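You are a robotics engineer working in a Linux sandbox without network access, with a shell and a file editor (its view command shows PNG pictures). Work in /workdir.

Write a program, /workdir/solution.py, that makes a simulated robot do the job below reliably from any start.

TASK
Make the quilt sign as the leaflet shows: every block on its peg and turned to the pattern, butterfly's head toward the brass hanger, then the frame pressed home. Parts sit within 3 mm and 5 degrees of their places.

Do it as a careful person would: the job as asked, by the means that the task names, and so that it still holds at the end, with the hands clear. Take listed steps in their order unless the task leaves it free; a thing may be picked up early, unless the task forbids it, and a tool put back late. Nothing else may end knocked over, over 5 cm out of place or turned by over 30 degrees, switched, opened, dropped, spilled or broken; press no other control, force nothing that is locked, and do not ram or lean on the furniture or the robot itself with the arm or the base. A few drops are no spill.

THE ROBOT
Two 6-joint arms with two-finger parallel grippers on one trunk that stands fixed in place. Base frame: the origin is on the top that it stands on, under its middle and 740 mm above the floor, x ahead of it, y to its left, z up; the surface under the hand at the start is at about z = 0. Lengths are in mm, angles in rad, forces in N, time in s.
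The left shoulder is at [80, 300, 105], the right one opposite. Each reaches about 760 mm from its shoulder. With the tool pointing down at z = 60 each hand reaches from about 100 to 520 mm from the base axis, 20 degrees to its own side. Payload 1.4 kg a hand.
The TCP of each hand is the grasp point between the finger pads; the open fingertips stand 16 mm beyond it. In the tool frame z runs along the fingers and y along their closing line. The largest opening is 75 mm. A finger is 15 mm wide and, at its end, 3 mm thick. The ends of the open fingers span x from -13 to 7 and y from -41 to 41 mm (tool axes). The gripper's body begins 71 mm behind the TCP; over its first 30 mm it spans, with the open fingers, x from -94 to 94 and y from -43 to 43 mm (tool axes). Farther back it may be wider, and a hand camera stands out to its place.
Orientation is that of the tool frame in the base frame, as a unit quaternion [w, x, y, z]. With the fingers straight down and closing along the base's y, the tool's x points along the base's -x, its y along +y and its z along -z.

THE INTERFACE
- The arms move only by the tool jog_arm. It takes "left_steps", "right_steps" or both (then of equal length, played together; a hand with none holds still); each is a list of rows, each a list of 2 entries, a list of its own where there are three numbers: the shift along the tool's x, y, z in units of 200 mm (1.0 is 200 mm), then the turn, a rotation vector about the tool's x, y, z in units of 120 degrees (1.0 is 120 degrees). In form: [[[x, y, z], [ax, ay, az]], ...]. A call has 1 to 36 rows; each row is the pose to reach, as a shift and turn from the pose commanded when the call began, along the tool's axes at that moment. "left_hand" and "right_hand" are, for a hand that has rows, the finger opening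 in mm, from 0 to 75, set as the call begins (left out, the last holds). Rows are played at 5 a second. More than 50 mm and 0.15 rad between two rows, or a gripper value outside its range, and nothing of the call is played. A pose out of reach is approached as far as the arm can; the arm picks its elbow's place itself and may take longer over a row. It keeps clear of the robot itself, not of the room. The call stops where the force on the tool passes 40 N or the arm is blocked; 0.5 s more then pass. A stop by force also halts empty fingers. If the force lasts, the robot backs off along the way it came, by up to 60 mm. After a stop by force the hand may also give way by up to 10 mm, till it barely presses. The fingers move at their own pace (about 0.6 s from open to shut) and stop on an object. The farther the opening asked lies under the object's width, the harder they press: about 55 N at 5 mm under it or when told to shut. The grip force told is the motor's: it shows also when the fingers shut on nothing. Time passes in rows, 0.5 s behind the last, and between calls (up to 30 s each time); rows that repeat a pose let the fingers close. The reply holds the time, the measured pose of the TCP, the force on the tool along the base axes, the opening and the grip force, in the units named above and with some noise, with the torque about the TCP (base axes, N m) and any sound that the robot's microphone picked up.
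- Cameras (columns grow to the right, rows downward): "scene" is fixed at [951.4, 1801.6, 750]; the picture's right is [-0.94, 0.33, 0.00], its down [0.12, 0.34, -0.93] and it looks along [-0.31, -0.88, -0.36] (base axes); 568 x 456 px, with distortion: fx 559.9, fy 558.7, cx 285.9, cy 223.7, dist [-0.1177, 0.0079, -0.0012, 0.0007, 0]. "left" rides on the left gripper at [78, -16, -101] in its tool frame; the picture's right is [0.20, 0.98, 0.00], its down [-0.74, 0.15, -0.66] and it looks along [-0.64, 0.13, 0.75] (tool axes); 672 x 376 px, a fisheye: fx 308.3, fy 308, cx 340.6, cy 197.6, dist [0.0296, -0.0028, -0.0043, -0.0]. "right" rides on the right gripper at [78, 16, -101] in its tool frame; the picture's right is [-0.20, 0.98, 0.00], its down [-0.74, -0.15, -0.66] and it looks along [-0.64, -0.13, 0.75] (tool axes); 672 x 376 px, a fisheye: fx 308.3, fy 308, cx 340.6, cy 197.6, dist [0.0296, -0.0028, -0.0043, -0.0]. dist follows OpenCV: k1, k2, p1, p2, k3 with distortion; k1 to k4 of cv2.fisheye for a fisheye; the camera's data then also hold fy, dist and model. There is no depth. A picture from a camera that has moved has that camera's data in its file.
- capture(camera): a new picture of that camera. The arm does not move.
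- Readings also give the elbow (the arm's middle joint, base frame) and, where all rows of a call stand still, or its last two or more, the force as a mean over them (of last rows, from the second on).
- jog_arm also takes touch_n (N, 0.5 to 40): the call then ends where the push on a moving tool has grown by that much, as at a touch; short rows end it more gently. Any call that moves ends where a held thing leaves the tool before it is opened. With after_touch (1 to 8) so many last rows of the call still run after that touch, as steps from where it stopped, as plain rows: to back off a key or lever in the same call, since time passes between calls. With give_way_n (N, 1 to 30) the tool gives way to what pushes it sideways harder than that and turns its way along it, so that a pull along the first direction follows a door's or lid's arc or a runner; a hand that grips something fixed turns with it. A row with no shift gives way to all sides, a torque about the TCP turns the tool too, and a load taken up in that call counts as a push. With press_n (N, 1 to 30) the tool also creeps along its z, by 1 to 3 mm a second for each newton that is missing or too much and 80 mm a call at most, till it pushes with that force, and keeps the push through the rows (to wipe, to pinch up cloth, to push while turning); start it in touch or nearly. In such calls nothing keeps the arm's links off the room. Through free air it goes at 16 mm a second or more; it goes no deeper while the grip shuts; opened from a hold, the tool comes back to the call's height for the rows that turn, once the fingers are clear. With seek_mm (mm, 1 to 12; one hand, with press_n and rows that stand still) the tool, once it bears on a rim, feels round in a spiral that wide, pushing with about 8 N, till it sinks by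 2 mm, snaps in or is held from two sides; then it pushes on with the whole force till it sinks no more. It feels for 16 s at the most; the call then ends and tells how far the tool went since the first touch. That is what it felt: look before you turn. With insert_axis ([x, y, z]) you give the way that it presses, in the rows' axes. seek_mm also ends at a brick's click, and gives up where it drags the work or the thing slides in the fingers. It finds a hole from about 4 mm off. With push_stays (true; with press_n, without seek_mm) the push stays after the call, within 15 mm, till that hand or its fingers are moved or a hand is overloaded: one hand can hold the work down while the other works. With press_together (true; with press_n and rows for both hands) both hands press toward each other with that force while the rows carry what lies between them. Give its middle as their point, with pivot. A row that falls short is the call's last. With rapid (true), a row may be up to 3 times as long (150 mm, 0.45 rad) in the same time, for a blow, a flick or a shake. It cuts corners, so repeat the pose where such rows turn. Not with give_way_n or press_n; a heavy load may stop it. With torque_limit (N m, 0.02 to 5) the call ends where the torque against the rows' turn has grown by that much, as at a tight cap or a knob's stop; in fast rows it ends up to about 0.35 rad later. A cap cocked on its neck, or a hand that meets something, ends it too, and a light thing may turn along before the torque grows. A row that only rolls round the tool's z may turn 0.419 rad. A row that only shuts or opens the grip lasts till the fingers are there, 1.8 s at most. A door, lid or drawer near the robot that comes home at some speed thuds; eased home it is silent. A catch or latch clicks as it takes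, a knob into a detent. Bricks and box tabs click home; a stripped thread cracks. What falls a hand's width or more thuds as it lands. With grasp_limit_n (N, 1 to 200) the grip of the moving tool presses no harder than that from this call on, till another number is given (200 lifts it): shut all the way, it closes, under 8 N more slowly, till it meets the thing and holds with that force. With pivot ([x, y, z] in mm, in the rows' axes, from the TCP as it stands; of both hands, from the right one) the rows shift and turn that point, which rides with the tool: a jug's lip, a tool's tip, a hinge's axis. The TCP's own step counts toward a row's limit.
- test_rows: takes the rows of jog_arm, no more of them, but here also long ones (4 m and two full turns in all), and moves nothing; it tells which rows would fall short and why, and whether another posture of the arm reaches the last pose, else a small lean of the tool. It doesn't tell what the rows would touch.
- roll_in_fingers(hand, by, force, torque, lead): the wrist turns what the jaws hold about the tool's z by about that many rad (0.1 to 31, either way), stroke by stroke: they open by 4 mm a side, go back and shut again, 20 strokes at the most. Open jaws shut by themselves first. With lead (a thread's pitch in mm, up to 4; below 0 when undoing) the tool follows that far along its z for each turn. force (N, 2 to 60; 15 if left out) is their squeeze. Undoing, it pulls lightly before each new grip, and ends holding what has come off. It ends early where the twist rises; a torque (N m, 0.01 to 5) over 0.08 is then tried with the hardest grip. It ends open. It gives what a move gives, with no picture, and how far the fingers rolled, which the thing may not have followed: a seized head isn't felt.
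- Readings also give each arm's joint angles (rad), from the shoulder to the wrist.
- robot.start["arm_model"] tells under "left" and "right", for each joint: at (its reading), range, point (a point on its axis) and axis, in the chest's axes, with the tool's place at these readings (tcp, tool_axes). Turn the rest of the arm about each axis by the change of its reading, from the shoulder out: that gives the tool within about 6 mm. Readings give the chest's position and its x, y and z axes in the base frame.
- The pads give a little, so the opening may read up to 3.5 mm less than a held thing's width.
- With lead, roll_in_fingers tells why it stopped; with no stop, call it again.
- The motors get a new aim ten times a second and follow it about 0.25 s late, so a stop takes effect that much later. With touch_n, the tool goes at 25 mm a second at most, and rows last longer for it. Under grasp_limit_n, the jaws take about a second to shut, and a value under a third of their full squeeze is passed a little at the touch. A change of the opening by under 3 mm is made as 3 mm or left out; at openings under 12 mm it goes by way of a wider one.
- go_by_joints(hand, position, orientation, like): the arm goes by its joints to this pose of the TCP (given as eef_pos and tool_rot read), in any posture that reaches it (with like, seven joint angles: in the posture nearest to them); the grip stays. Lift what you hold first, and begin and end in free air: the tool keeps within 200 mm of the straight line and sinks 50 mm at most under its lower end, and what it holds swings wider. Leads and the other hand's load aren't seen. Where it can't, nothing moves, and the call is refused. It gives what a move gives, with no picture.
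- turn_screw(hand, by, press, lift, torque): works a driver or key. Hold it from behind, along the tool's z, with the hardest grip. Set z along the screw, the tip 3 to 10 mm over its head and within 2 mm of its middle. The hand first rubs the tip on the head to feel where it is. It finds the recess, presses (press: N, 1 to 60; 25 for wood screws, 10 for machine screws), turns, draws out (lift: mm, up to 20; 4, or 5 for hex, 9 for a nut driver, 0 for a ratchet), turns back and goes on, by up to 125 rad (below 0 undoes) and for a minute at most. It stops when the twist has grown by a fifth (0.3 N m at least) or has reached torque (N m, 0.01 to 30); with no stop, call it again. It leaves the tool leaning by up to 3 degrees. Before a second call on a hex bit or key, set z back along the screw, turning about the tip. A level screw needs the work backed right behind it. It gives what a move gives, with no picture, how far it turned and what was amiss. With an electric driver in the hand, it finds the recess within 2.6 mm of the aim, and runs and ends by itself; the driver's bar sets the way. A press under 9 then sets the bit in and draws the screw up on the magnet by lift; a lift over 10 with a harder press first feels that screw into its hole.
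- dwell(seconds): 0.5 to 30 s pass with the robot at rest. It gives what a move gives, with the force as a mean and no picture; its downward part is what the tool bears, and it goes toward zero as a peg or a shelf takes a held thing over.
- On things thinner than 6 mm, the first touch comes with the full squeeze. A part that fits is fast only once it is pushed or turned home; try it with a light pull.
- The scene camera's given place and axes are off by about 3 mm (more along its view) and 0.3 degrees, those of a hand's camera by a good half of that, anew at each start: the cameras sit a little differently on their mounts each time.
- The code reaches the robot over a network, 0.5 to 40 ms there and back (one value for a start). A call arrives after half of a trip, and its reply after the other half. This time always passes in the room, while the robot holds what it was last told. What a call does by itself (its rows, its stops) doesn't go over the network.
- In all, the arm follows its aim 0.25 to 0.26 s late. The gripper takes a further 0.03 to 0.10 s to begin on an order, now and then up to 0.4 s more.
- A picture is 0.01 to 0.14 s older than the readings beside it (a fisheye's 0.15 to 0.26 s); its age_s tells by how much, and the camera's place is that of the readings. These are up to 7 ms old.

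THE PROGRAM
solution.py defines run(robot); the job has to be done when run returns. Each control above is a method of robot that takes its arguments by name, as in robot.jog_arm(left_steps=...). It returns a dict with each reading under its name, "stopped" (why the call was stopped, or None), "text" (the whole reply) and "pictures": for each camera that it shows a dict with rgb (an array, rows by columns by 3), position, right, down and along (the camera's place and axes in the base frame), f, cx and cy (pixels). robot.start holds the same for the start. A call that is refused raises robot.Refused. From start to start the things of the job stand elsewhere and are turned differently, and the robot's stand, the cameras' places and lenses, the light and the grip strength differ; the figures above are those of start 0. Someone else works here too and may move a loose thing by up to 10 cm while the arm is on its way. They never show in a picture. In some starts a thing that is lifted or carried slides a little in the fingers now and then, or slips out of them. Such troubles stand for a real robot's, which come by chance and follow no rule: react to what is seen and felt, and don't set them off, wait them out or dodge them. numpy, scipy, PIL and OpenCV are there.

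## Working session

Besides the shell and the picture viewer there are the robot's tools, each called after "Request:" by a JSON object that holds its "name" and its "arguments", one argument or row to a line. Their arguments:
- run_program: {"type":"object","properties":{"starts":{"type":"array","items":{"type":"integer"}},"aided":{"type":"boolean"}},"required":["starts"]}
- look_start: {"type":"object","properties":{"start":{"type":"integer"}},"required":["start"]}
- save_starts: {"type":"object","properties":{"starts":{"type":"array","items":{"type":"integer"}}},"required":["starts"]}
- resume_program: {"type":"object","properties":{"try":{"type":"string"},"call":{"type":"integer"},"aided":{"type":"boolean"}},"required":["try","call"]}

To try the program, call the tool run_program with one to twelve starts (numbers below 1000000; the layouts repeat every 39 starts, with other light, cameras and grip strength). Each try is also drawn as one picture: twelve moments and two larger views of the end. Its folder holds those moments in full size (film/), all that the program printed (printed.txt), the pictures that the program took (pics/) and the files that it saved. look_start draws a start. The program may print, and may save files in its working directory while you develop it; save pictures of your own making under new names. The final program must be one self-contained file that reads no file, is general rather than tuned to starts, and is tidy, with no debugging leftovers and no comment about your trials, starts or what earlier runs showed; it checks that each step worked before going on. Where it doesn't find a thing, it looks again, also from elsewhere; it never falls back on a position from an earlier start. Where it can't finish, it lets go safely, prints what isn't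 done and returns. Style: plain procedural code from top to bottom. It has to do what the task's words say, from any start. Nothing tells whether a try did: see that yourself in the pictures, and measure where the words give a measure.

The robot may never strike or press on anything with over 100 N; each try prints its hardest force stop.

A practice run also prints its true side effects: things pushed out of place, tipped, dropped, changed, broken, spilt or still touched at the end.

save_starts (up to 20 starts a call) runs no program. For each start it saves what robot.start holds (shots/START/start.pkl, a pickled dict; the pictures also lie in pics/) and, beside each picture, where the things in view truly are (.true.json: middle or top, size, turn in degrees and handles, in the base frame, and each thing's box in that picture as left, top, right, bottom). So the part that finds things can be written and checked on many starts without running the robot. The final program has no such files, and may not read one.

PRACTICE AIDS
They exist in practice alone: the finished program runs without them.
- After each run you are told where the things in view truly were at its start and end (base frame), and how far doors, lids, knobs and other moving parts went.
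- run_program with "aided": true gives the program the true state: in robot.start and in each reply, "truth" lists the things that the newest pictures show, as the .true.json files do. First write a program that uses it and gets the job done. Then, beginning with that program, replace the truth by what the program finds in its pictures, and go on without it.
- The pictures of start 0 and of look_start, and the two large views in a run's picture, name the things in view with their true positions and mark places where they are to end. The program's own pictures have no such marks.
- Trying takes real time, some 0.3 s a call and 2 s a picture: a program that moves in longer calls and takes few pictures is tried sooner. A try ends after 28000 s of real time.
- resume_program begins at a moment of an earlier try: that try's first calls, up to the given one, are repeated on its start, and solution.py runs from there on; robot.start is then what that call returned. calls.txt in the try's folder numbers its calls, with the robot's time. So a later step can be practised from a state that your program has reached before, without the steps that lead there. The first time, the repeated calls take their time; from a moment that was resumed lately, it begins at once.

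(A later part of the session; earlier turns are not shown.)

```bash
cd /workdir && python3 dev/dig.py 018
```

```text
== 018_start16

28 (-1,1) |28 bl l10 c6 191,247:  f72  |40 bl l10 c5 231,335: p f47 aL0 f57 k
61 (0,1) |61 re r0 c1 295,78: pp f47 aL8 f57 k
88 (1,1) |88 gr r0 c1 458,-310: p f47 aL8 f57 k
110 (-1,0) |110 re r0 c1 138,83: p f47 aL7 f57 k
131 (0,0) |131 bu l0 c4 378,148: p f47 aL8 f57 k
155 (1,0) |155 re r0 c1 363,-427: pp f47 aL7 f57 k PUSH@180 f72 k
190 (-1,-1) |190 gr l0 c1 297,222: p f47 aL2 f57 k
213 (0,-1) |213 re r20> c7 553,-404:  SWING@217pp f47  f72  |240 re r0 c1 451,-300: p f47 aL6 f57 k
261 (1,-1) |261 bl l20> c7 107,-34: p f47  f72  |282 bl r0 c1 151,72: p f47 aL6 f57 k
306 allkkkkkkkkkkk
312 frame |312 fr r30 c6 602,-31: p f21 aL12 f36  fr0.82 PRESS@335 snap@345 fr0.97
== 018_start18

28 (-1,1) |28 bl l10 c4 540,317:  |33 bl l0 c1 512,265: p f47 aL2 f57 k
55 (0,1) |55 re l0 c1 124,8: p f47 aL7 f57 k
76 (1,1) |76 gr l0 c1 241,-6: pp f47 aL8 f57 k
99 (-1,0) |99 re l0 c1 418,320: pp f47 aL8 f57 k
122 (0,0) |122 bu l0 c1 380,417:  |125 bu l0 c1 380,333: p f47 aL6 f57 k
146 (1,0) |146 re l0 c1 144,-85: pp f47 aL5 f57 k PUSH@169 f72 k
179 (-1,-1) |179 gr l0 c1 454,214: p f47 aL1 f57 k
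200 (0,-1) |200 re l10 c5 491,73: p f47 aL8 f57 k
221 (1,-1) |221 bl l38> c15 613,30: p f47  LOST@233 f72  M237- |240 bl l30> c15 536,61: p f47  f72  |259 bl l0 c1 501,199: pp f47 aaL6 f57 k
285 allkkkkkkkkkk
291 frame |291 fr r0 c2 424,-154: pp f22 aaL8 f36  fr0.88 PRESS@320 snap@330 fr0.94
== 018_start19

28 (-1,1) |28 bl l0 c1 289,222: p f47 aL2 f57 k
51 (0,1) |51 re r0 c2 369,-117: pp f47 aL5 f57 k PUSH@76 f72 k
86 (1,1) |86 gr r0 c1 251,-99:  |89 gr r0 c1 205,-134: p f47 aL7 f57 k
110 (-1,0) |110 re r0 c2 453,-13: p f47 aL6 f57 k
132 (0,0) |132 bu l0> c6 266,355: p f47  f72  |153 bu l0 c1 276,250: p f47 aL6 f57 k
174 (1,0) |174 re l0 c3 177,281:  SHORT178 SHORT179 SHORT180 SHORT181 f72  |185 re l0 c6 178,280:  SHORT192 f72  |196 re r0 c7 -5,125:  RESYNC@198p f47 aL8 f57 k PUSH@221 f72 k PUSH@231 f72 k M244+k
245 (-1,-1) |245 gr l0 c4 399,350: p f47 aL11aL2 f57 k
273 (0,-1) |273 re l0 c4 177,281:  SHORT277 f72  |281 re l0 c6 177,282:  SHORT285 f72  |289 re l10 c7 178,282:  SHORT293 SHORT294 SHORT295 SHORT296 f72  |300 re l10> c8 177,282:  RESYNC@302 SHORT305 f72  |309 re l20> c8 177,281:  RESYNC@311 SHORT314 SHORT315 SHORT316 SHORT317 f72  |321 re l20> c9 177,281:  RESYNC@323 f72  |330 re l0 c10 179,283:  RESYNC@332 SHORT335 f72  |339 re r38> c10 177,282:  RESYNC@343 SHORT345 f72  |349 re l10 c10 181,283:  RESYNC@351 SHORT356 SHORT357 SHORT358 SHORT359 f72  |363 re l0 c11 177,282:  RESYNC@365 SHORT368 f72  |372 re l30> c11 177,282:  RESYNC@374 SHORT376 f72  |380 re l10> c11 176,281:  RESYNC@382 SHORT384 f72  RESYNC@390
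== 018_start20

28 (-1,1) |28 bl r20 c9 93,-62: p f47 aaL2 f57 k
51 (0,1) |51 re r0 c1 425,-86: p f47 aL2 f57 k
72 (1,1) |72 gr r0 c1 456,-229: p f47 aL1 f57 k
93 (-1,0) |93 re r0 c1 279,-142: p f47 aL5 f57 k
114 (0,0) |114 bu l0 c1 242,211: p f47 aL7 f57 k
137 (1,0) |137 re l0 c2 272,375: p f47 aL6 f57 k
158 (-1,-1) |158 gr l0 c1 380,228: p f47 aL2 f57 k
179 (0,-1) |179 re l20> c6 516,107: p f47  f72  |198 re l0 c1 448,126: p f47 aL7 f57 k
221 (1,-1) |221 bl l0 c2 364,324: p f47 aL8 f57 k
242 allkkkkkkkkkkk
248 frame |248 fr r20 c5 600,-50: p f21 aaL8aaL10 f36  fr0.89 PRESS@285 snap@296 fr0.87
== 018_start29

28 (-1,1) |28 bl l0 c1 356,340: p f47 aL2 f57 k
51 (0,1) |51 re l0 c1 145,133: p f47 aL5aaL5aL5a f72  |93 re l0 c1 98,76: p f47 aL7aaL5aaL3 f57 k
128 (1,1) |128 gr l0 c2 295,466: p f47 aL7 f57 k
149 (-1,0) |149 re l0 c1 159,-28: p f47 aL10aL2 f57 k
175 (0,0) |175 bu l0> c6 466,378: pp f47  f72  |196 bu l0 c1 349,300: p f47 aL6 f57 k
217 (1,0) |217 re r0 c1 327,-109:  |222 re l0 c0 274,-47: p f47 aL7 f57 k PUSH@245 f72 k
255 (-1,-1) |255 gr r0> c6 475,-165: p f47  f72  |276 gr l0 c1 301,-101: p f47 aL1 f57 k
299 (0,-1) |299 re l0> c6 188,370: p f47  f72  |318 re l0 c1 275,300: p f47 aL11aL7 f57 k
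344 (1,-1) |344 bl l0 c1 460,262: pp f47 aL7 f57 k
367 allkkkkkkkkkkkkk
373 frame |373 fr l30 c9 639,90: p f22 aaL11 f36  fr0.93 PRESS@397 snap@407 fr0.92
== 018_start33

28 (-1,1) |28 bl l0 c3 345,-40: p f47 aL2 f57 k
52 (0,1) |52 re l0 c1 541,281: p f47 aL2 f57 k
73 (1,1) |73 gr l0 c1 148,127: p f47 aL6 f57 k
94 (-1,0) |94 re l0 c2 274,-82: pp f47 aL2 f57 k
117 (0,0) |117 bu l0 c1 331,476: p f47 aL7 f57 k PUSH@138 f72 k
148 (1,0) |148 re l10 c4 452,54: p f47 aL7 f57 k
169 (-1,-1) |169 gr l20> c6 490,561: pp f47  f72  |192 gr l0 c1 426,475: p f47 aL0 f57 k
213 (0,-1) |213 re r0> c6 177,-185: p f47  f72  |234 re l0 c1 175,-78: pp f47 aL5 f57 k
259 (1,-1) |259 bl l20> c6 542,469: pp f47  f72  |280 bl l0 c1 474,400: p f47 aL6 f57 k
302 allkkkkkkkkkkkkkk
314 frame |314 fr r30> c8 599,-43: pp f22  f44  |338 fr l0 c2 324,-100: p f22 aaL9 f35  fr0.86 PRESS@365 snap@375 fr0.95
```

```bash
cd /workdir && ls && wc -l src/*.py && cat build.sh && ls runs | tail -20
```

```text
build.sh
dev
kin.py
mont.py
pics
runs
shots
solution.py
src
src_v13
src_v16
start0
tools_lay.py
tools_leaf.py
tools_m.py
v
  104 src/a_geom.py
  437 src/b_vision.py
  193 src/c_arm.py
  275 src/d_world.py
  144 src/e_plan.py
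  167 src/f_move.py
  268 src/g_work.py
  122 src/h_frame.py
   48 src/z_run.py
 1758 total
#!/bin/bash
# usage: build.sh extra files... ; concatenates src and the extras into solution.py
cd /workdir; cat src/*.py "$@" > solution.py; python3 -m py_compile solution.py && rm -rf __pycache__
012_start0
013_start0
013_start1
013_start4
013_start7
014_start0
015_start0
016_start14
016_start16
016_start17
016_start18
016_start2
016_start8
017_start16
018_start16
018_start18
018_start19
018_start20
018_start29
018_start33
```

```bash
cd /workdir && cat src/a_geom.py src/b_vision.py
```

```text
import cv2
import numpy as np
from scipy import ndimage
from scipy.spatial.transform import Rotation

DEG = np.pi / 180
QUARTER = np.pi / 2
HANDS = ("left", "right")
SIDE = {"left": 1, "right": -1}

# The parts, in mm. A block's frame lies in the middle of its underside, with the painted corner
# toward (+x, +y) or the butterfly's head toward +y. The board's +y points at the hanger.
BLOCK_HALF, BLOCK_TOP = 24.0, 20.0
BOARD_HALF, RIM_TOP, FIELD_HALF, FIELD_TOP = 92.8, 11.7, 75.0, 17.0
PITCH, PEG_HALF, PEG_TIP_HALF, PEG_SHOULDER, PEG_TOP = 49.0, 8.0, 5.5, 25.1, 28.0
FRAME_HALF, FRAME_INNER, FRAME_TOP = 93.0, 71.2, 35.0
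FRAME_WALL = (FRAME_HALF + FRAME_INNER) / 2
SIGN_TOP = FIELD_TOP + BLOCK_TOP

# The leaflet's friendship star, row by row from the hanger: (column, row) -> (kind, quarter turns).
PATTERN = {(-1, 1): ("blue", 1), (0, 1): ("red", 2), (1, 1): ("green", 0),
           (-1, 0): ("red", 3), (0, 0): ("butterfly", 0), (1, 0): ("red", 1),
           (-1, -1): ("green", 2), (0, -1): ("red", 0), (1, -1): ("blue", 3)}

# The left hand in its tool frame; the right one is its mirror image.
TIP = np.array([-2.0, 0.0, 16.0])
CAMERA_AT = np.array([77.7, -16.1, -101.8])
CAMERA_AXES = np.array([[0.2028, 0.9792, 0.0], [-0.7385, 0.1530, -0.6566], [-0.6430, 0.1332, 0.7542]]).T
FINGER_OUTLINES = np.array([
    [[6.85, -24.18, -63.36], [9.26, -23.59, -56.91], [7.13, -6.93, -14.47], [9.02, -1.93, 12.7],
     [2.85, -0.45, 16.06], [-12.12, 0.3, 7.52], [-60.69, -2.89, -46.92]],
    [[5.62, 22.9, -69.78], [6.69, 21.67, -48.36], [6.42, 7.17, -13.07], [6.27, 2.35, 14.3],
     [4.53, 0.52, 16.11], [-6.46, -0.53, 13.27], [-48.95, 2.07, -33.82]]])


# ---------------------------------------------------------------- rigid motions

def turn(axis, angle):
    """Rotation matrices about x, y or z (0, 1 or 2) for an angle or an array of angles."""
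    angle = np.asarray(angle, float)
    i, j = (axis + 1) % 3, (axis + 2) % 3
    R = np.zeros(angle.shape + (3, 3))
    R[..., axis, axis] = 1
    R[..., i, i] = R[..., j, j] = np.cos(angle)
    R[..., j, i] = np.sin(angle)
    R[..., i, j] = -np.sin(angle)
    return R


def pose(R, p):
    R, p = np.asarray(R, float), np.asarray(p, float)
    T = np.zeros(np.broadcast_shapes(R.shape[:-2], p.shape[:-1]) + (4, 4))
    T[..., :3, :3], T[..., :3, 3], T[..., 3, 3] = R, p, 1
    return T


def flat(x, y, z, yaw=0.0):
    return pose(turn(2, yaw), [x, y, z])


def inverse(T):
    return np.linalg.inv(T)


def apply(T, points):
    return np.asarray(points, float) @ T[:3, :3].T + T[:3, 3]


def from_step(step):
    return pose(Rotation.from_rotvec(step[3:]).as_matrix(), step[:3])


def to_step(T):
    return np.r_[T[:3, 3], Rotation.from_matrix(T[:3, :3]).as_rotvec()]


def yaw_of(T):
    return np.arctan2(T[1, 0] - T[0, 1], T[0, 0] + T[1, 1])


def lean_of(T):
    return np.arccos(np.clip(T[2, 2], -1, 1))


def levelled(T, z=0.0):
    return flat(T[0, 3], T[1, 3], z, yaw_of(T))


def wrap(angle, period=2 * np.pi):
    return (angle + period / 2) % period - period / 2


def apart(A, B):
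    return np.hypot(*(A[:2, 3] - B[:2, 3]))


def spread(across, up, lean_deg, yaw_deg):
    """The information matrix of a pose that is known to within these standard deviations."""
    return np.diag(1 / np.array([across, across, up, lean_deg * DEG, lean_deg * DEG, yaw_deg * DEG]) ** 2)


def slot_pose(slot):
    return flat(slot[0] * PITCH, slot[1] * PITCH, FIELD_TOP, PATTERN[slot][1] * QUARTER)


# ---------------------------------------------------------------- pictures

def project(view, points):
    """Pixels of points that are given in the frame of a fisheye camera."""
    k = view["dist"]
    r = np.hypot(points[..., 0], points[..., 1]) + 1e-9
    t = np.arctan2(r, points[..., 2])
    t2 = np.minimum(t * t, 2.5)
    scale = t * (1 + t2 * (k[0] + t2 * (k[1] + t2 * (k[2] + t2 * k[3])))) / r
    return np.stack([view["cx"] + view["f"] * scale * points[..., 0],
                     view["cy"] + view["fy"] * scale * points[..., 1]], -1)


def rays(view, pixels):
    k = view["dist"]
    x, y = (pixels[..., 0] - view["cx"]) / view["f"], (pixels[..., 1] - view["cy"]) / view["fy"]
    d = np.hypot(x, y) + 1e-9
    t = d
    for _ in range(6):
        t2 = t * t
        t = d / (1 + t2 * (k[0] + t2 * (k[1] + t2 * (k[2] + t2 * k[3]))))
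    return np.stack([np.sin(t) * x / d, np.sin(t) * y / d, np.cos(t)], -1)


def sample(image, pixels):
    grid = pixels.reshape(len(pixels), -1, 2).astype(np.float32)
    values = cv2.remap(image, grid[..., 0], grid[..., 1], cv2.INTER_LINEAR)
    return values.reshape(pixels.shape[:-1] + image.shape[2:])


def nominal_mount(hand):
    mirror = np.diag([1, SIDE[hand], 1])
    axes = mirror @ CAMERA_AXES @ np.diag([SIDE[hand], 1, 1])
    return pose(Rotation.from_matrix(axes).as_matrix(), mirror @ CAMERA_AT)


def finger_outlines(hand, gap):
    return (FINGER_OUTLINES + np.array([[[0, -gap / 2, 0]], [[0, gap / 2, 0]]])) * [1, SIDE[hand], 1]


def table_tint(rgb):
    """Where the green table top lies in this camera's (log R/G, log B/G)."""
    soft = cv2.GaussianBlur(rgb.astype(np.float32), (0, 0), 2) + 8
    u, v = np.log(soft[..., 0] / soft[..., 1]), np.log(soft[..., 2] / soft[..., 1])
    near = (u > -0.18) & (u < 0.07) & (v > -0.38) & (v < -0.12) & (soft[..., 1] > 65)
    return np.array([np.median(u[near]), np.median(v[near])]) if near.any() else np.array([-0.03, -0.24])


def make_view(picture, hand, gap, mount, tint):
    """A hand's picture with its colour layers and the mask of what the gripper leaves in sight."""
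    view = {key: picture[key] for key in ("f", "fy", "cx", "cy", "dist")}
    view["image"] = picture["rgb"].astype(np.float32)
    soft = cv2.GaussianBlur(view["image"], (0, 0), 0.9) + 8
    u = np.log(soft[..., 0] / soft[..., 1]) - tint[0]
    v = np.log(soft[..., 2] / soft[..., 1]) - tint[1]
    light = soft.max(2)
    layers = {"red": (u > 0.42) & (v > 0.02 - 0.25 * (u - 0.42)) & (light > 50),
              "green": (u < -0.17) & (v < 0.0) & (light > 30),
              "blue": (v > 0.46) & (light > 30),
              "butterfly": (v < -0.42 - 0.2 * np.maximum(u, 0)) & (light > 50),
              "brass": (v < -0.36 - 0.2 * np.maximum(u, 0)) & (light > 45),
              "table": (u > -0.12) & (u < 0.07) & (abs(v) < 0.13) & (light > 55),
              "peg": (u > 0.34) & (u < 0.8) & (v < 0.05) & (v > -0.6),
              "frame": (u > 0.25) & (u < 0.7) & (v < 0.2) & (v > -0.4) & (light < 175)}
    view.update({name: layer.astype(np.float32) for name, layer in layers.items()})
    view.update(redness=u.astype(np.float32), blueness=v.astype(np.float32), light=light)
    height, width = light.shape
    clear = np.zeros((height, width), np.uint8)
    cv2.circle(clear, (round(view["cx"]), round(view["cy"])), round(1.07 * view["f"]), 1, -1)
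    clear[[0, -1]] = clear[:, [0, -1]] = 0
    body = np.array([[8, -25 - gap / 2, -66], [8, 25 + gap / 2, -66]])
    for outline in list(finger_outlines(hand, gap)) + [body]:
        steps = np.linspace(0, len(outline) - 1, 30)
        dense = np.stack([np.interp(steps, np.arange(len(outline)), c) for c in outline.T], -1)
        pixels = project(view, apply(inverse(mount), dense))
        pixels = np.vstack([[pixels[0, 0], height], pixels, [pixels[-1, 0], height]])
        cv2.fillPoly(clear, [np.round(pixels).astype(np.int32)], 0)
    view["clear"] = cv2.erode(clear, np.ones((7, 7), np.uint8)).astype(np.float32)
    return view


# ---------------------------------------------------------------- fitting edge models to a picture

# What the inner side of an edge looks like against the outer one, as weights of log R, G and B.
ANY, LIGHTER, DARKER = (0, 0, 0), (1, 1, 1), (-1, -1, -1)
CONTRAST = {"red": (1, -1, 0), "green": (-1, 1, 0), "blue": (-1, 0, 1), "butterfly": (1, 0, -1)}
PAINT_INSET, BEVEL = 0.35, 0.6
WING_OUTLINE = np.array([[3.4, -12.8], [8.4, -17.8], [14.5, -14.8], [16.2, -8.0], [10.8, -2.4],
                         [16.8, 1.4], [21.2, 10.6], [20.2, 16.5], [12.5, 16.3], [4.2, 9.6]])


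def edge(a, b, count, contrast, weight=1.0, margin=0.1):
    """Points along an edge as rows: place, direction, contrast, weight. Its inner side lies to the left."""
    a, b = np.array(a, float), np.array(b, float)
    places = a + np.linspace(margin, 1 - margin, count)[:, None] * (b - a)
    rest = np.r_[(b - a) / np.linalg.norm(b - a), contrast, weight]
    return np.hstack([places, np.tile(rest, (count, 1))])


def moved_edges(T, edges):
    return np.hstack([apply(T, edges[:, :3]), edges[:, 3:6] @ T[:3, :3].T, edges[:, 6:]])


def box(T, half, top):
    return T @ flat(0, 0, top / 2), np.array([half, half, top / 2]) if np.isscalar(half) else np.r_[half, top / 2]


def unhidden(edges, eye, boxes):
    """The edge points that none of the boxes covers from this eye point."""
    keep = np.ones(len(edges), bool)
    for T, half in boxes:
        start = apply(inverse(T), eye)
        way = apply(inverse(T), edges[:, :3]) - start + 1e-9
        low, high = (-half - 1.2 - start) / way, (half + 1.2 - start) / way
        enter, leave = np.minimum(low, high).max(1), np.maximum(low, high).min(1)
        keep &= ~((enter < leave) & (enter < 1) & (leave > 0))
    return edges[keep]


def block_edges(kind, eye):
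    h, top = BLOCK_HALF, BLOCK_TOP
    if kind == "butterfly":
        wing = np.c_[WING_OUTLINE, np.full(len(WING_OUTLINE), top)]
        parts = [edge(a, b, 2, DARKER, 0.5, 0.3) for line in (wing, wing[::-1] * [-1, 1, 1]) for a, b in zip(line, line[1:])]
    else:
        parts = [edge([-h, h, top], [h, -h, top], 14, DARKER)]
    facing = [(eye @ turn(2, k * QUARTER))[0] - h for k in range(4)]
    for k in range(4):
        turned_away = facing[k] < 0.1 * eye[2]
        if kind != "butterfly" and k < 2:
            side = [edge([h - PAINT_INSET, -h, top], [h - PAINT_INSET, h, top], 10, CONTRAST[kind])]
        elif kind == "butterfly" and turned_away:
            side = [edge([h, -h, top], [h, h, top], 10, CONTRAST[kind])]
        else:
            in_shadow = turned_away and np.linalg.norm(eye) < 185
            side = [edge([h, -h, top], [h, h, top], 10, ANY if in_shadow else LIGHTER)]
        if facing[k] > 0.25 * eye[2]:
            side.append(edge([h, -h, 0], [h, h, 0], 8, ANY, 0.3))
            if facing[(k + 1) % 4] < 0:
                side.append(edge([h, h, 0], [h, h, top], 3, ANY, 0.3, 0.25))
            if facing[k - 1] < 0:
                side.append(edge([h, -h, top], [h, -h, 0], 3, ANY, 0.3, 0.25))
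        parts.append(moved_edges(flat(0, 0, 0, k * QUARTER), np.vstack(side)))
    return np.vstack(parts)


def peg_edges(eye):
    corners = np.array([[x * half, y * half, z] for x in (-1, 1) for y in (-1, 1) for half, z in
                        ((PEG_HALF, FIELD_TOP), (PEG_HALF, PEG_SHOULDER), (PEG_TIP_HALF, PEG_TOP))])
    seen = (corners - eye)[:, :2] / (eye[2] - corners[:, 2:])
    hull = cv2.convexHull(seen.astype(np.float32), returnPoints=False)[:, 0]
    pairs = [(corners[i], corners[j]) for i, j in zip(hull, np.roll(hull, -1))]
    return np.vstack([edge(a, b, 3, DARKER, margin=0.25) for a, b in pairs if np.linalg.norm(a - b) > 9])


def board_edges(placed, eye):
    """The board's rim, its bare pegs and the blocks on it; placed maps slots to their blocks' poses."""
    rim = edge([BOARD_HALF, -55, RIM_TOP], [BOARD_HALF, 55, RIM_TOP], 20, LIGHTER, 0.7, 0.0)
    parts = [moved_edges(flat(0, 0, 0, k * QUARTER), rim) for k in range(4)]
    for slot in PATTERN:
        if slot not in placed:
            T = flat(slot[0] * PITCH, slot[1] * PITCH, 0)
            parts.append(moved_edges(T, peg_edges(eye - T[:3, 3])))
    boxes = {slot: box(T, BLOCK_HALF, BLOCK_TOP) for slot, T in placed.items()}
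    parts = [unhidden(np.vstack(parts), eye, boxes.values())]
    for slot, T in placed.items():
        own = moved_edges(T, block_edges(PATTERN[slot][0], apply(inverse(T), eye)))
        own[:, 9] *= 0.3
        parts.append(unhidden(own, eye, [b for other, b in boxes.items() if other != slot]))
    return np.vstack(parts)


def frame_edges(eye):
    parts, h, top = [], FRAME_HALF, FRAME_TOP
    eyes = eye @ turn(2, np.arange(4) * QUARTER)
    wall_shows = eyes[:, 0] > h + 0.15 * eye[2]
    for k in range(4):
        a, outer = (h - BEVEL, LIGHTER) if eyes[k, 0] > h + 10 else (h, CONTRAST["red"])
        b, inner = (FRAME_INNER + BEVEL, LIGHTER) if eyes[k, 0] < FRAME_INNER - 10 else (FRAME_INNER, CONTRAST["red"])
        side = [edge([a, -a, top], [a, a, top], 24, outer, margin=0.04), edge([b, b, top], [b, -b, top], 20, inner, margin=0.05)]
        for edges, table_ends, contrast in zip(side, (h + 70, FRAME_INNER + 12), (ANY, LIGHTER)):
            behind = edges[:, :2] + (edges[:, :2] - eyes[k, :2]) * top / max(eye[2] - top, 1)
            edges[abs(behind).max(1) > table_ends, 6:9] = contrast
        if wall_shows[k]:
            side.append(edge([h, -a, 0], [h, a, 0], 16, DARKER, 0.6))
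            if not wall_shows[(k + 1) % 4]:
                side.append(edge([h, h, 0], [h, h, top], 6, DARKER))
            if not wall_shows[k - 1]:
                side.append(edge([h, -h, top], [h, -h, 0], 6, DARKER))
        parts.append(moved_edges(flat(0, 0, 0, k * QUARTER), np.vstack(side)))
    return np.vstack(parts)


def find_edges(view, edges, reach_mm, mask=True):
    """For edge points in the camera's frame: which are in sight, which were found, and where."""
    pixels = project(view, edges[:, :3])
    along = project(view, edges[:, :3] + 0.01 * edges[:, 3:6]) - pixels
    along /= np.linalg.norm(along, axis=1)[:, None] + 1e-12
    inward = np.c_[along[:, 1], -along[:, 0]]
    reach = np.clip(reach_mm * view["f"] / np.linalg.norm(edges[:, :3], axis=1), 1.5, 16)[:, None]
    offsets = np.arange(-np.ceil(reach.max()) - 3, np.ceil(reach.max()) + 3.1, 0.5)
    lines = pixels[:, None] + offsets[:, None] * inward[:, None]
    colours = sum(sample(view["image"], lines + k * along[:, None]) for k in (-1, 0, 1)) / 3
    slope = 2 * np.linalg.norm(ndimage.gaussian_filter1d(colours, 1.4, axis=1, order=1), axis=2)
    logs = np.log(colours + 8)
    agrees = np.einsum("nsc,nc->ns", np.roll(logs, -3, 1) - np.roll(logs, 3, 1), edges[:, 6:9]) >= 0
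    clear = sample(view["clear"], lines) > 0.5 if mask else np.ones(slope.shape, bool)
    peak = (slope > np.roll(slope, 1, 1)) & (slope >= np.roll(slope, -1, 1)) & (slope > 7)
    score = np.sqrt(slope) * np.exp(-0.5 * (offsets / reach) ** 2) * (peak & agrees & clear & (abs(offsets) <= reach))
    rows, best = np.arange(len(edges)), score.argmax(1).clip(1, len(offsets) - 2)
    before, at, after = slope[rows, best - 1], slope[rows, best], slope[rows, best + 1]
    shift = offsets[best] + 0.25 * np.clip((before - after) / (before - 2 * at + after - 1e-9), -2, 2)
    return clear[:, len(offsets) // 2], score[rows, best] > 0, pixels + shift[:, None] * inward, inward


def fit_model(view, model, guess, prior, reaches, boxes=(), mask=True):
    """Refines a thing's pose in the camera's frame. model(eye) gives its edges, boxes may hide some.
    Gives the pose, what the picture tells of it, the number of edge points in sight, and the share and number that fit."""
    T = guess
    for reach in reaches:
        edges = model(inverse(T)[:3, 3])
        edges = unhidden(edges, inverse(T)[:3, 3], [(inverse(T) @ B, half) for B, half in boxes])
        if len(edges) < 6:
            return {"pose": guess, "info": np.zeros((6, 6)), "sight": 0, "share": 0.0, "count": 0}
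        in_sight, found, pixels, inward = find_edges(view, moved_edges(T, edges), reach, mask)
        points = edges[:, :3]
        pixels_per_mm = view["f"] / np.linalg.norm(apply(T, points), axis=1)
        scale = np.maximum(0.5, 0.3 * reach * pixels_per_mm)
        nudges = [from_step(step) for step in np.eye(6) * 1e-4]
        for _ in range(4):
            errors = np.array([((project(view, apply(T @ N, points)) - pixels) * inward).sum(1)
                               for N in [np.eye(4)] + nudges])
            J = (errors[1:] - errors[0]).T / 1e-4
            weights = edges[:, 9] * found * in_sight / (1 + (errors[0] / scale) ** 2) / 0.4 ** 2
            info = J.T @ (weights[:, None] * J)
            pull = J.T @ (weights * errors[0]) + prior @ to_step(inverse(guess) @ T)
            T = T @ from_step(-np.linalg.solve(info + prior, pull))
    fits = found & in_sight & (abs(errors[0]) < np.maximum(0.9, 0.5 * pixels_per_mm))
    share = edges[fits, 9].sum() / max(edges[in_sight, 9].sum(), 1e-9)
    return {"pose": T, "info": info, "sight": in_sight.sum(), "share": share, "count": fits.sum()}


def measure_mount(view, hand, gap):
    """The camera's true place on the hand, from where it sees the open fingers."""
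    parts = []
    for outline, sense in zip(finger_outlines(hand, gap), (-SIDE[hand], SIDE[hand])):
        for k, count in ((1, 12), (2, 8), (4, 3), (5, 14)):
            parts.append(edge(*outline[k:k + 2][::sense], count, DARKER))
        parts.append(edge(*outline[3:5][::sense], 2, DARKER, margin=0.4))
    fit = fit_model(view, lambda eye: np.vstack(parts), inverse(nominal_mount(hand)), spread(3, 3, 0.05, 0.05),
                    (4, 2, 1, 0.6), mask=False)
    return inverse(fit["pose"]), fit["share"]


# ---------------------------------------------------------------- finding things in top views

def top_view(view, camera, layers, centre, half, cell, z):
    """The named layers as seen from above on the plane at z, and where that plane is in sight."""
    steps = np.arange(-half, half + cell / 2, cell)
    x, y = np.meshgrid(centre[0] + steps, centre[1] + steps)
    points = apply(inverse(camera), np.stack([x, y, np.full(x.shape, z)], -1))
    pixels = project(view, points)
    return np.stack([sample(view[name], pixels) for name in layers], -1), sample(view["clear"], pixels)


def upright_view(view, camera, layer, centre, half, cell, low, high):
    """A top view of what shows the layer's colour both at the low and at the high level."""
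    levels = [top_view(view, camera, [layer], centre, half, cell, z) for z in (low, high)]
    return np.minimum(*[shown[..., 0] * clear for shown, clear in levels])


def best_match(image, shape, size, centre, cell, yaws):
    """The score and pose with which the weights shape(x, y) fit a top view best."""
    steps = np.arange(-(size // cell), size // cell + 1) * cell
    x, y = np.meshgrid(steps, steps)
    best = (-np.inf, None)
    for yaw in yaws:
        c, s = np.cos(yaw), np.sin(yaw)
        weights = shape(c * x + s * y, c * y - s * x).astype(np.float32)
        scores = cv2.matchTemplate(image.astype(np.float32), weights / abs(weights).sum(), cv2.TM_CCORR)
        row, column = np.unravel_index(scores.argmax(), scores.shape)
        if scores[row, column] > best[0]:
            shift = (np.array([column, row]) - (len(scores) - 1) / 2) * cell
            best = (scores[row, column], flat(centre[0] + shift[0], centre[1] + shift[1], 0, yaw))
    return best


def triangle_shape(x, y):
    depth = np.minimum(BLOCK_HALF - np.maximum(x, y), (x + y) / np.sqrt(2))
    return np.where(depth > 0, 1.0, -1.0 * ((depth > -7) & (np.hypot(x, y) < 40)))


def wings(x, y):
    upper = np.hypot((0.74 * (abs(x) - 12) + 0.67 * (y - 8)) / 11.5, (0.74 * (y - 8) - 0.67 * (abs(x) - 12)) / 6.5)
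    return (upper < 1) | (np.hypot((abs(x) - 9) / 6.3, (y + 10) / 7.3) < 1) | ((abs(x) < 2) & (abs(y + 1) < 10))


def butterfly_shape(x, y):
    square = np.maximum(abs(x), abs(y))
    return np.where(square < BLOCK_HALF, 1.0 - 2.0 * wings(x, y), -0.3 * (square < BLOCK_HALF + 6))


def paint_on_top(view, T, contrast, keep):
    """The colour contrast at points on the part keep(x, y) of a block's top, as far as it is in sight."""
    x, y = (a.ravel() for a in np.meshgrid(*[np.arange(-21, 22, 2.0)] * 2))
    pixels = project(view, apply(T, np.c_[x, y, np.full(len(x), BLOCK_TOP)][keep(x, y)]))
    return (np.log(sample(view["image"], pixels) + 8) @ contrast)[sample(view["clear"], pixels) > 0.5]


def face_score(view, T, kind):
    """From 0 to 1: how well the top of a block at this pose shows the kind's pattern, turned that way."""
    if kind == "butterfly":
        parts = (lambda x, y: wings(x, y) & ~(wings(x, -y) & wings(y, x) & wings(y, -x)),
                 lambda x, y: ~wings(x, y) & (wings(x, -y) | wings(y, x) | wings(y, -x)))
    else:
        parts = (lambda x, y: x + y > 5, lambda x, y: x + y < -5)
    painted, plain = (paint_on_top(view, T, CONTRAST["red" if kind == "butterfly" else kind], part) for part in parts)
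    if min(len(painted), len(plain)) < 20 or painted.mean() - plain.mean() < 0.08:
        return 0.0
    middle = (painted.mean() + plain.mean()) / 2
    return (painted > middle).mean() - (plain > middle).mean()


def table_around(view, T):
    """The share of bare table in a ring around a block."""
    angles = np.arange(0, 2 * np.pi, 0.1)
    ring = np.c_[np.cos(angles), np.sin(angles), 0 * angles]
    ring *= (BLOCK_HALF + 7) / abs(ring).max(1)[:, None]
    ring = unhidden(ring, inverse(T)[:3, 3], [box(np.eye(4), BLOCK_HALF, BLOCK_TOP)])
    pixels = project(view, apply(T, ring))
    values = sample(view["table"], pixels)[sample(view["clear"], pixels) > 0.5]
    return values.mean() if len(values) > 5 else 0.0


def fit_thing(view, kind, guess, prior, reaches=(4, 2.5, 1.2, 0.7), boxes=()):
    """A fit of a block or of the frame, which also tells whether it is to be trusted."""
    if kind == "frame":
        fit = fit_model(view, frame_edges, guess, prior, reaches, boxes)
        fit["good"] = fit["share"] > 0.6 and fit["count"] >= 45
    else:
        fit = fit_model(view, lambda eye: block_edges(kind, eye), guess, prior, reaches, boxes)
        fit["face"] = face_score(view, fit["pose"], kind) / (0.6 if kind == "butterfly" else 1)
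        fit["good"] = fit["share"] > 0.7 and fit["count"] >= 26 and fit["face"] > 0.7
    fit.update(kind=kind, range=np.linalg.norm(fit["pose"][:3, 3]))
    return fit


def merit(fit):
    return fit["good"] + fit["share"] + fit["count"] / 300


def block_guesses(view, camera, kind, base_z):
    """Rough poses of the blocks of this kind that lie face up at about this height."""
    guesses = []
    mask = (view[kind] * view["clear"] * view["light"] > 60).astype(np.uint8)
    if kind == "butterfly":
        mask = cv2.morphologyEx(mask, cv2.MORPH_CLOSE, np.ones((5, 5), np.uint8))
    _, _, stats, middles = cv2.connectedComponentsWithStats(mask)
    for area, middle in zip(stats[1:, 4], middles[1:]):
        ray = camera[:3, :3] @ rays(view, middle)
        if area < 30 or ray[2] > -0.3:
            continue
        distance = (base_z + BLOCK_TOP - camera[2, 3]) / ray[2]
        centre = camera[:3, 3] + distance * ray
        size = area * (distance / view["f"]) ** 2 / -ray[2]
        if 350 < size < (6000 if kind == "butterfly" else 2600) and distance < 750:
            layer, clear = top_view(view, camera, [kind], centre, 70, 2, base_z + BLOCK_TOP)
            shape = butterfly_shape if kind == "butterfly" else triangle_shape
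            score, T = best_match((2 * layer[..., 0] - 1) * clear, shape, 42, centre, 2, np.arange(0, 360, 5) * DEG)
            guesses += [flat(0, 0, base_z) @ T] if score > 0.35 else []
    return guesses


def find_blocks(view, camera):
    """The blocks that lie face up on the table, each as a fit with its pose in the camera's frame."""
    found = []
    for kind in ("butterfly", "red", "green", "blue"):
        for T in block_guesses(view, camera, kind, 0):
            fit = fit_thing(view, kind, inverse(camera) @ T, spread(10, 8, 3, 10))
            if fit["good"] and all(np.linalg.norm((fit["pose"] - other["pose"])[:3, 3]) > 35 for other in found):
                found.append(fit)
    return found


def peg_shape(x, y):
    on_peg = np.maximum(abs(wrap(x, PITCH)), abs(wrap(y, PITCH))) < PEG_HALF + 1
    square = np.maximum(abs(x), abs(y))
    return np.where(on_peg & (square < FIELD_HALF), 1.0, -0.13 * (square < BOARD_HALF))


def hanger_scores(view, T):
    """For each quarter turn of a board, how much brass shows where its hanger would then be."""
    x, y = (a.ravel() for a in np.meshgrid(np.arange(-14, 15, 2.0), BOARD_HALF + np.arange(6, 34, 2.0)))
    places = [apply(T @ flat(0, 0, 0, k * QUARTER), np.c_[x, y, np.full(len(x), 3.0)]) for k in range(4)]
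    return np.array([(sample(view["brass"], project(view, p)) * sample(view["clear"], project(view, p))).mean()
                     for p in places])


def find_board(view, camera, prior):
    """The bare board as a fit, in any of its four turns, or None."""
    centre = camera[:2, 3] + 200 * camera[:2, 2]
    image = upright_view(view, camera, "peg", centre, 480, 4, FIELD_TOP + 3, PEG_SHOULDER)
    score, T = best_match(image, peg_shape, 132, centre, 4, np.arange(0, 90, 4) * DEG)
    if score < 0.1:
        return None
    fit = fit_model(view, lambda eye: board_edges({}, eye), inverse(camera) @ T, prior, (8, 6, 4, 2.5, 1.2, 0.7))
    return fit if fit["share"] > 0.6 and fit["count"] >= 80 else None


def frame_shape(x, y):
    square = np.maximum(abs(x), abs(y))
    ring = (square < FRAME_HALF + 2) & (square > FRAME_INNER - 2)
    return np.where(ring, 1.0, -0.4 * ((square < FRAME_INNER - 8) | (abs(square - FRAME_HALF - 14) < 6)))


def frame_guesses(view, camera, base_z):
    """Rough poses, close together, of the frame if it lies at about this height."""
    centre = camera[:2, 3] + 250 * camera[:2, 2]
    image = upright_view(view, camera, "frame", centre, 520, 4, base_z + (20 if base_z else 2), base_z + FRAME_TOP - 2)
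    score, T = best_match(image, frame_shape, 176, centre, 4, np.arange(0, 90, 4) * DEG)
    return [T @ flat(x, y, base_z) for x, y in ((0, 0), (14, 0), (-14, 0), (0, 14), (0, -14)) if score > 0.12]


def find_frame(view, camera):
    """The frame on the table as a fit, in any of its four turns, or None."""
    fits = [fit_thing(view, "frame", inverse(camera) @ T, spread(30, 0.5, 0.2, 10), (10, 7, 4, 2.5, 1.2))
            for T in frame_guesses(view, camera, 0)]
    return max((f for f in fits if f["share"] > 0.78 and f["count"] >= 70), key=merit, default=None)


def fit_askew(view, kind, guess, boxes):
    """Fits of a thing that may lie on something and lean any way."""
    top, lean = (flat(0, 0, FRAME_TOP), 9 * DEG) if kind == "frame" else (flat(0, 0, BLOCK_TOP), 22 * DEG)
    leans = [np.eye(3)] + [turn(axis, angle) for axis in (0, 1) for angle in (lean, -lean)]
    return [fit_thing(view, kind, guess @ top @ pose(R, np.zeros(3)) @ inverse(top), spread(12, 15, 15, 10),
                      (9, 6, 4, 2.5, 1.2, 0.7), boxes) for R in leans]
```

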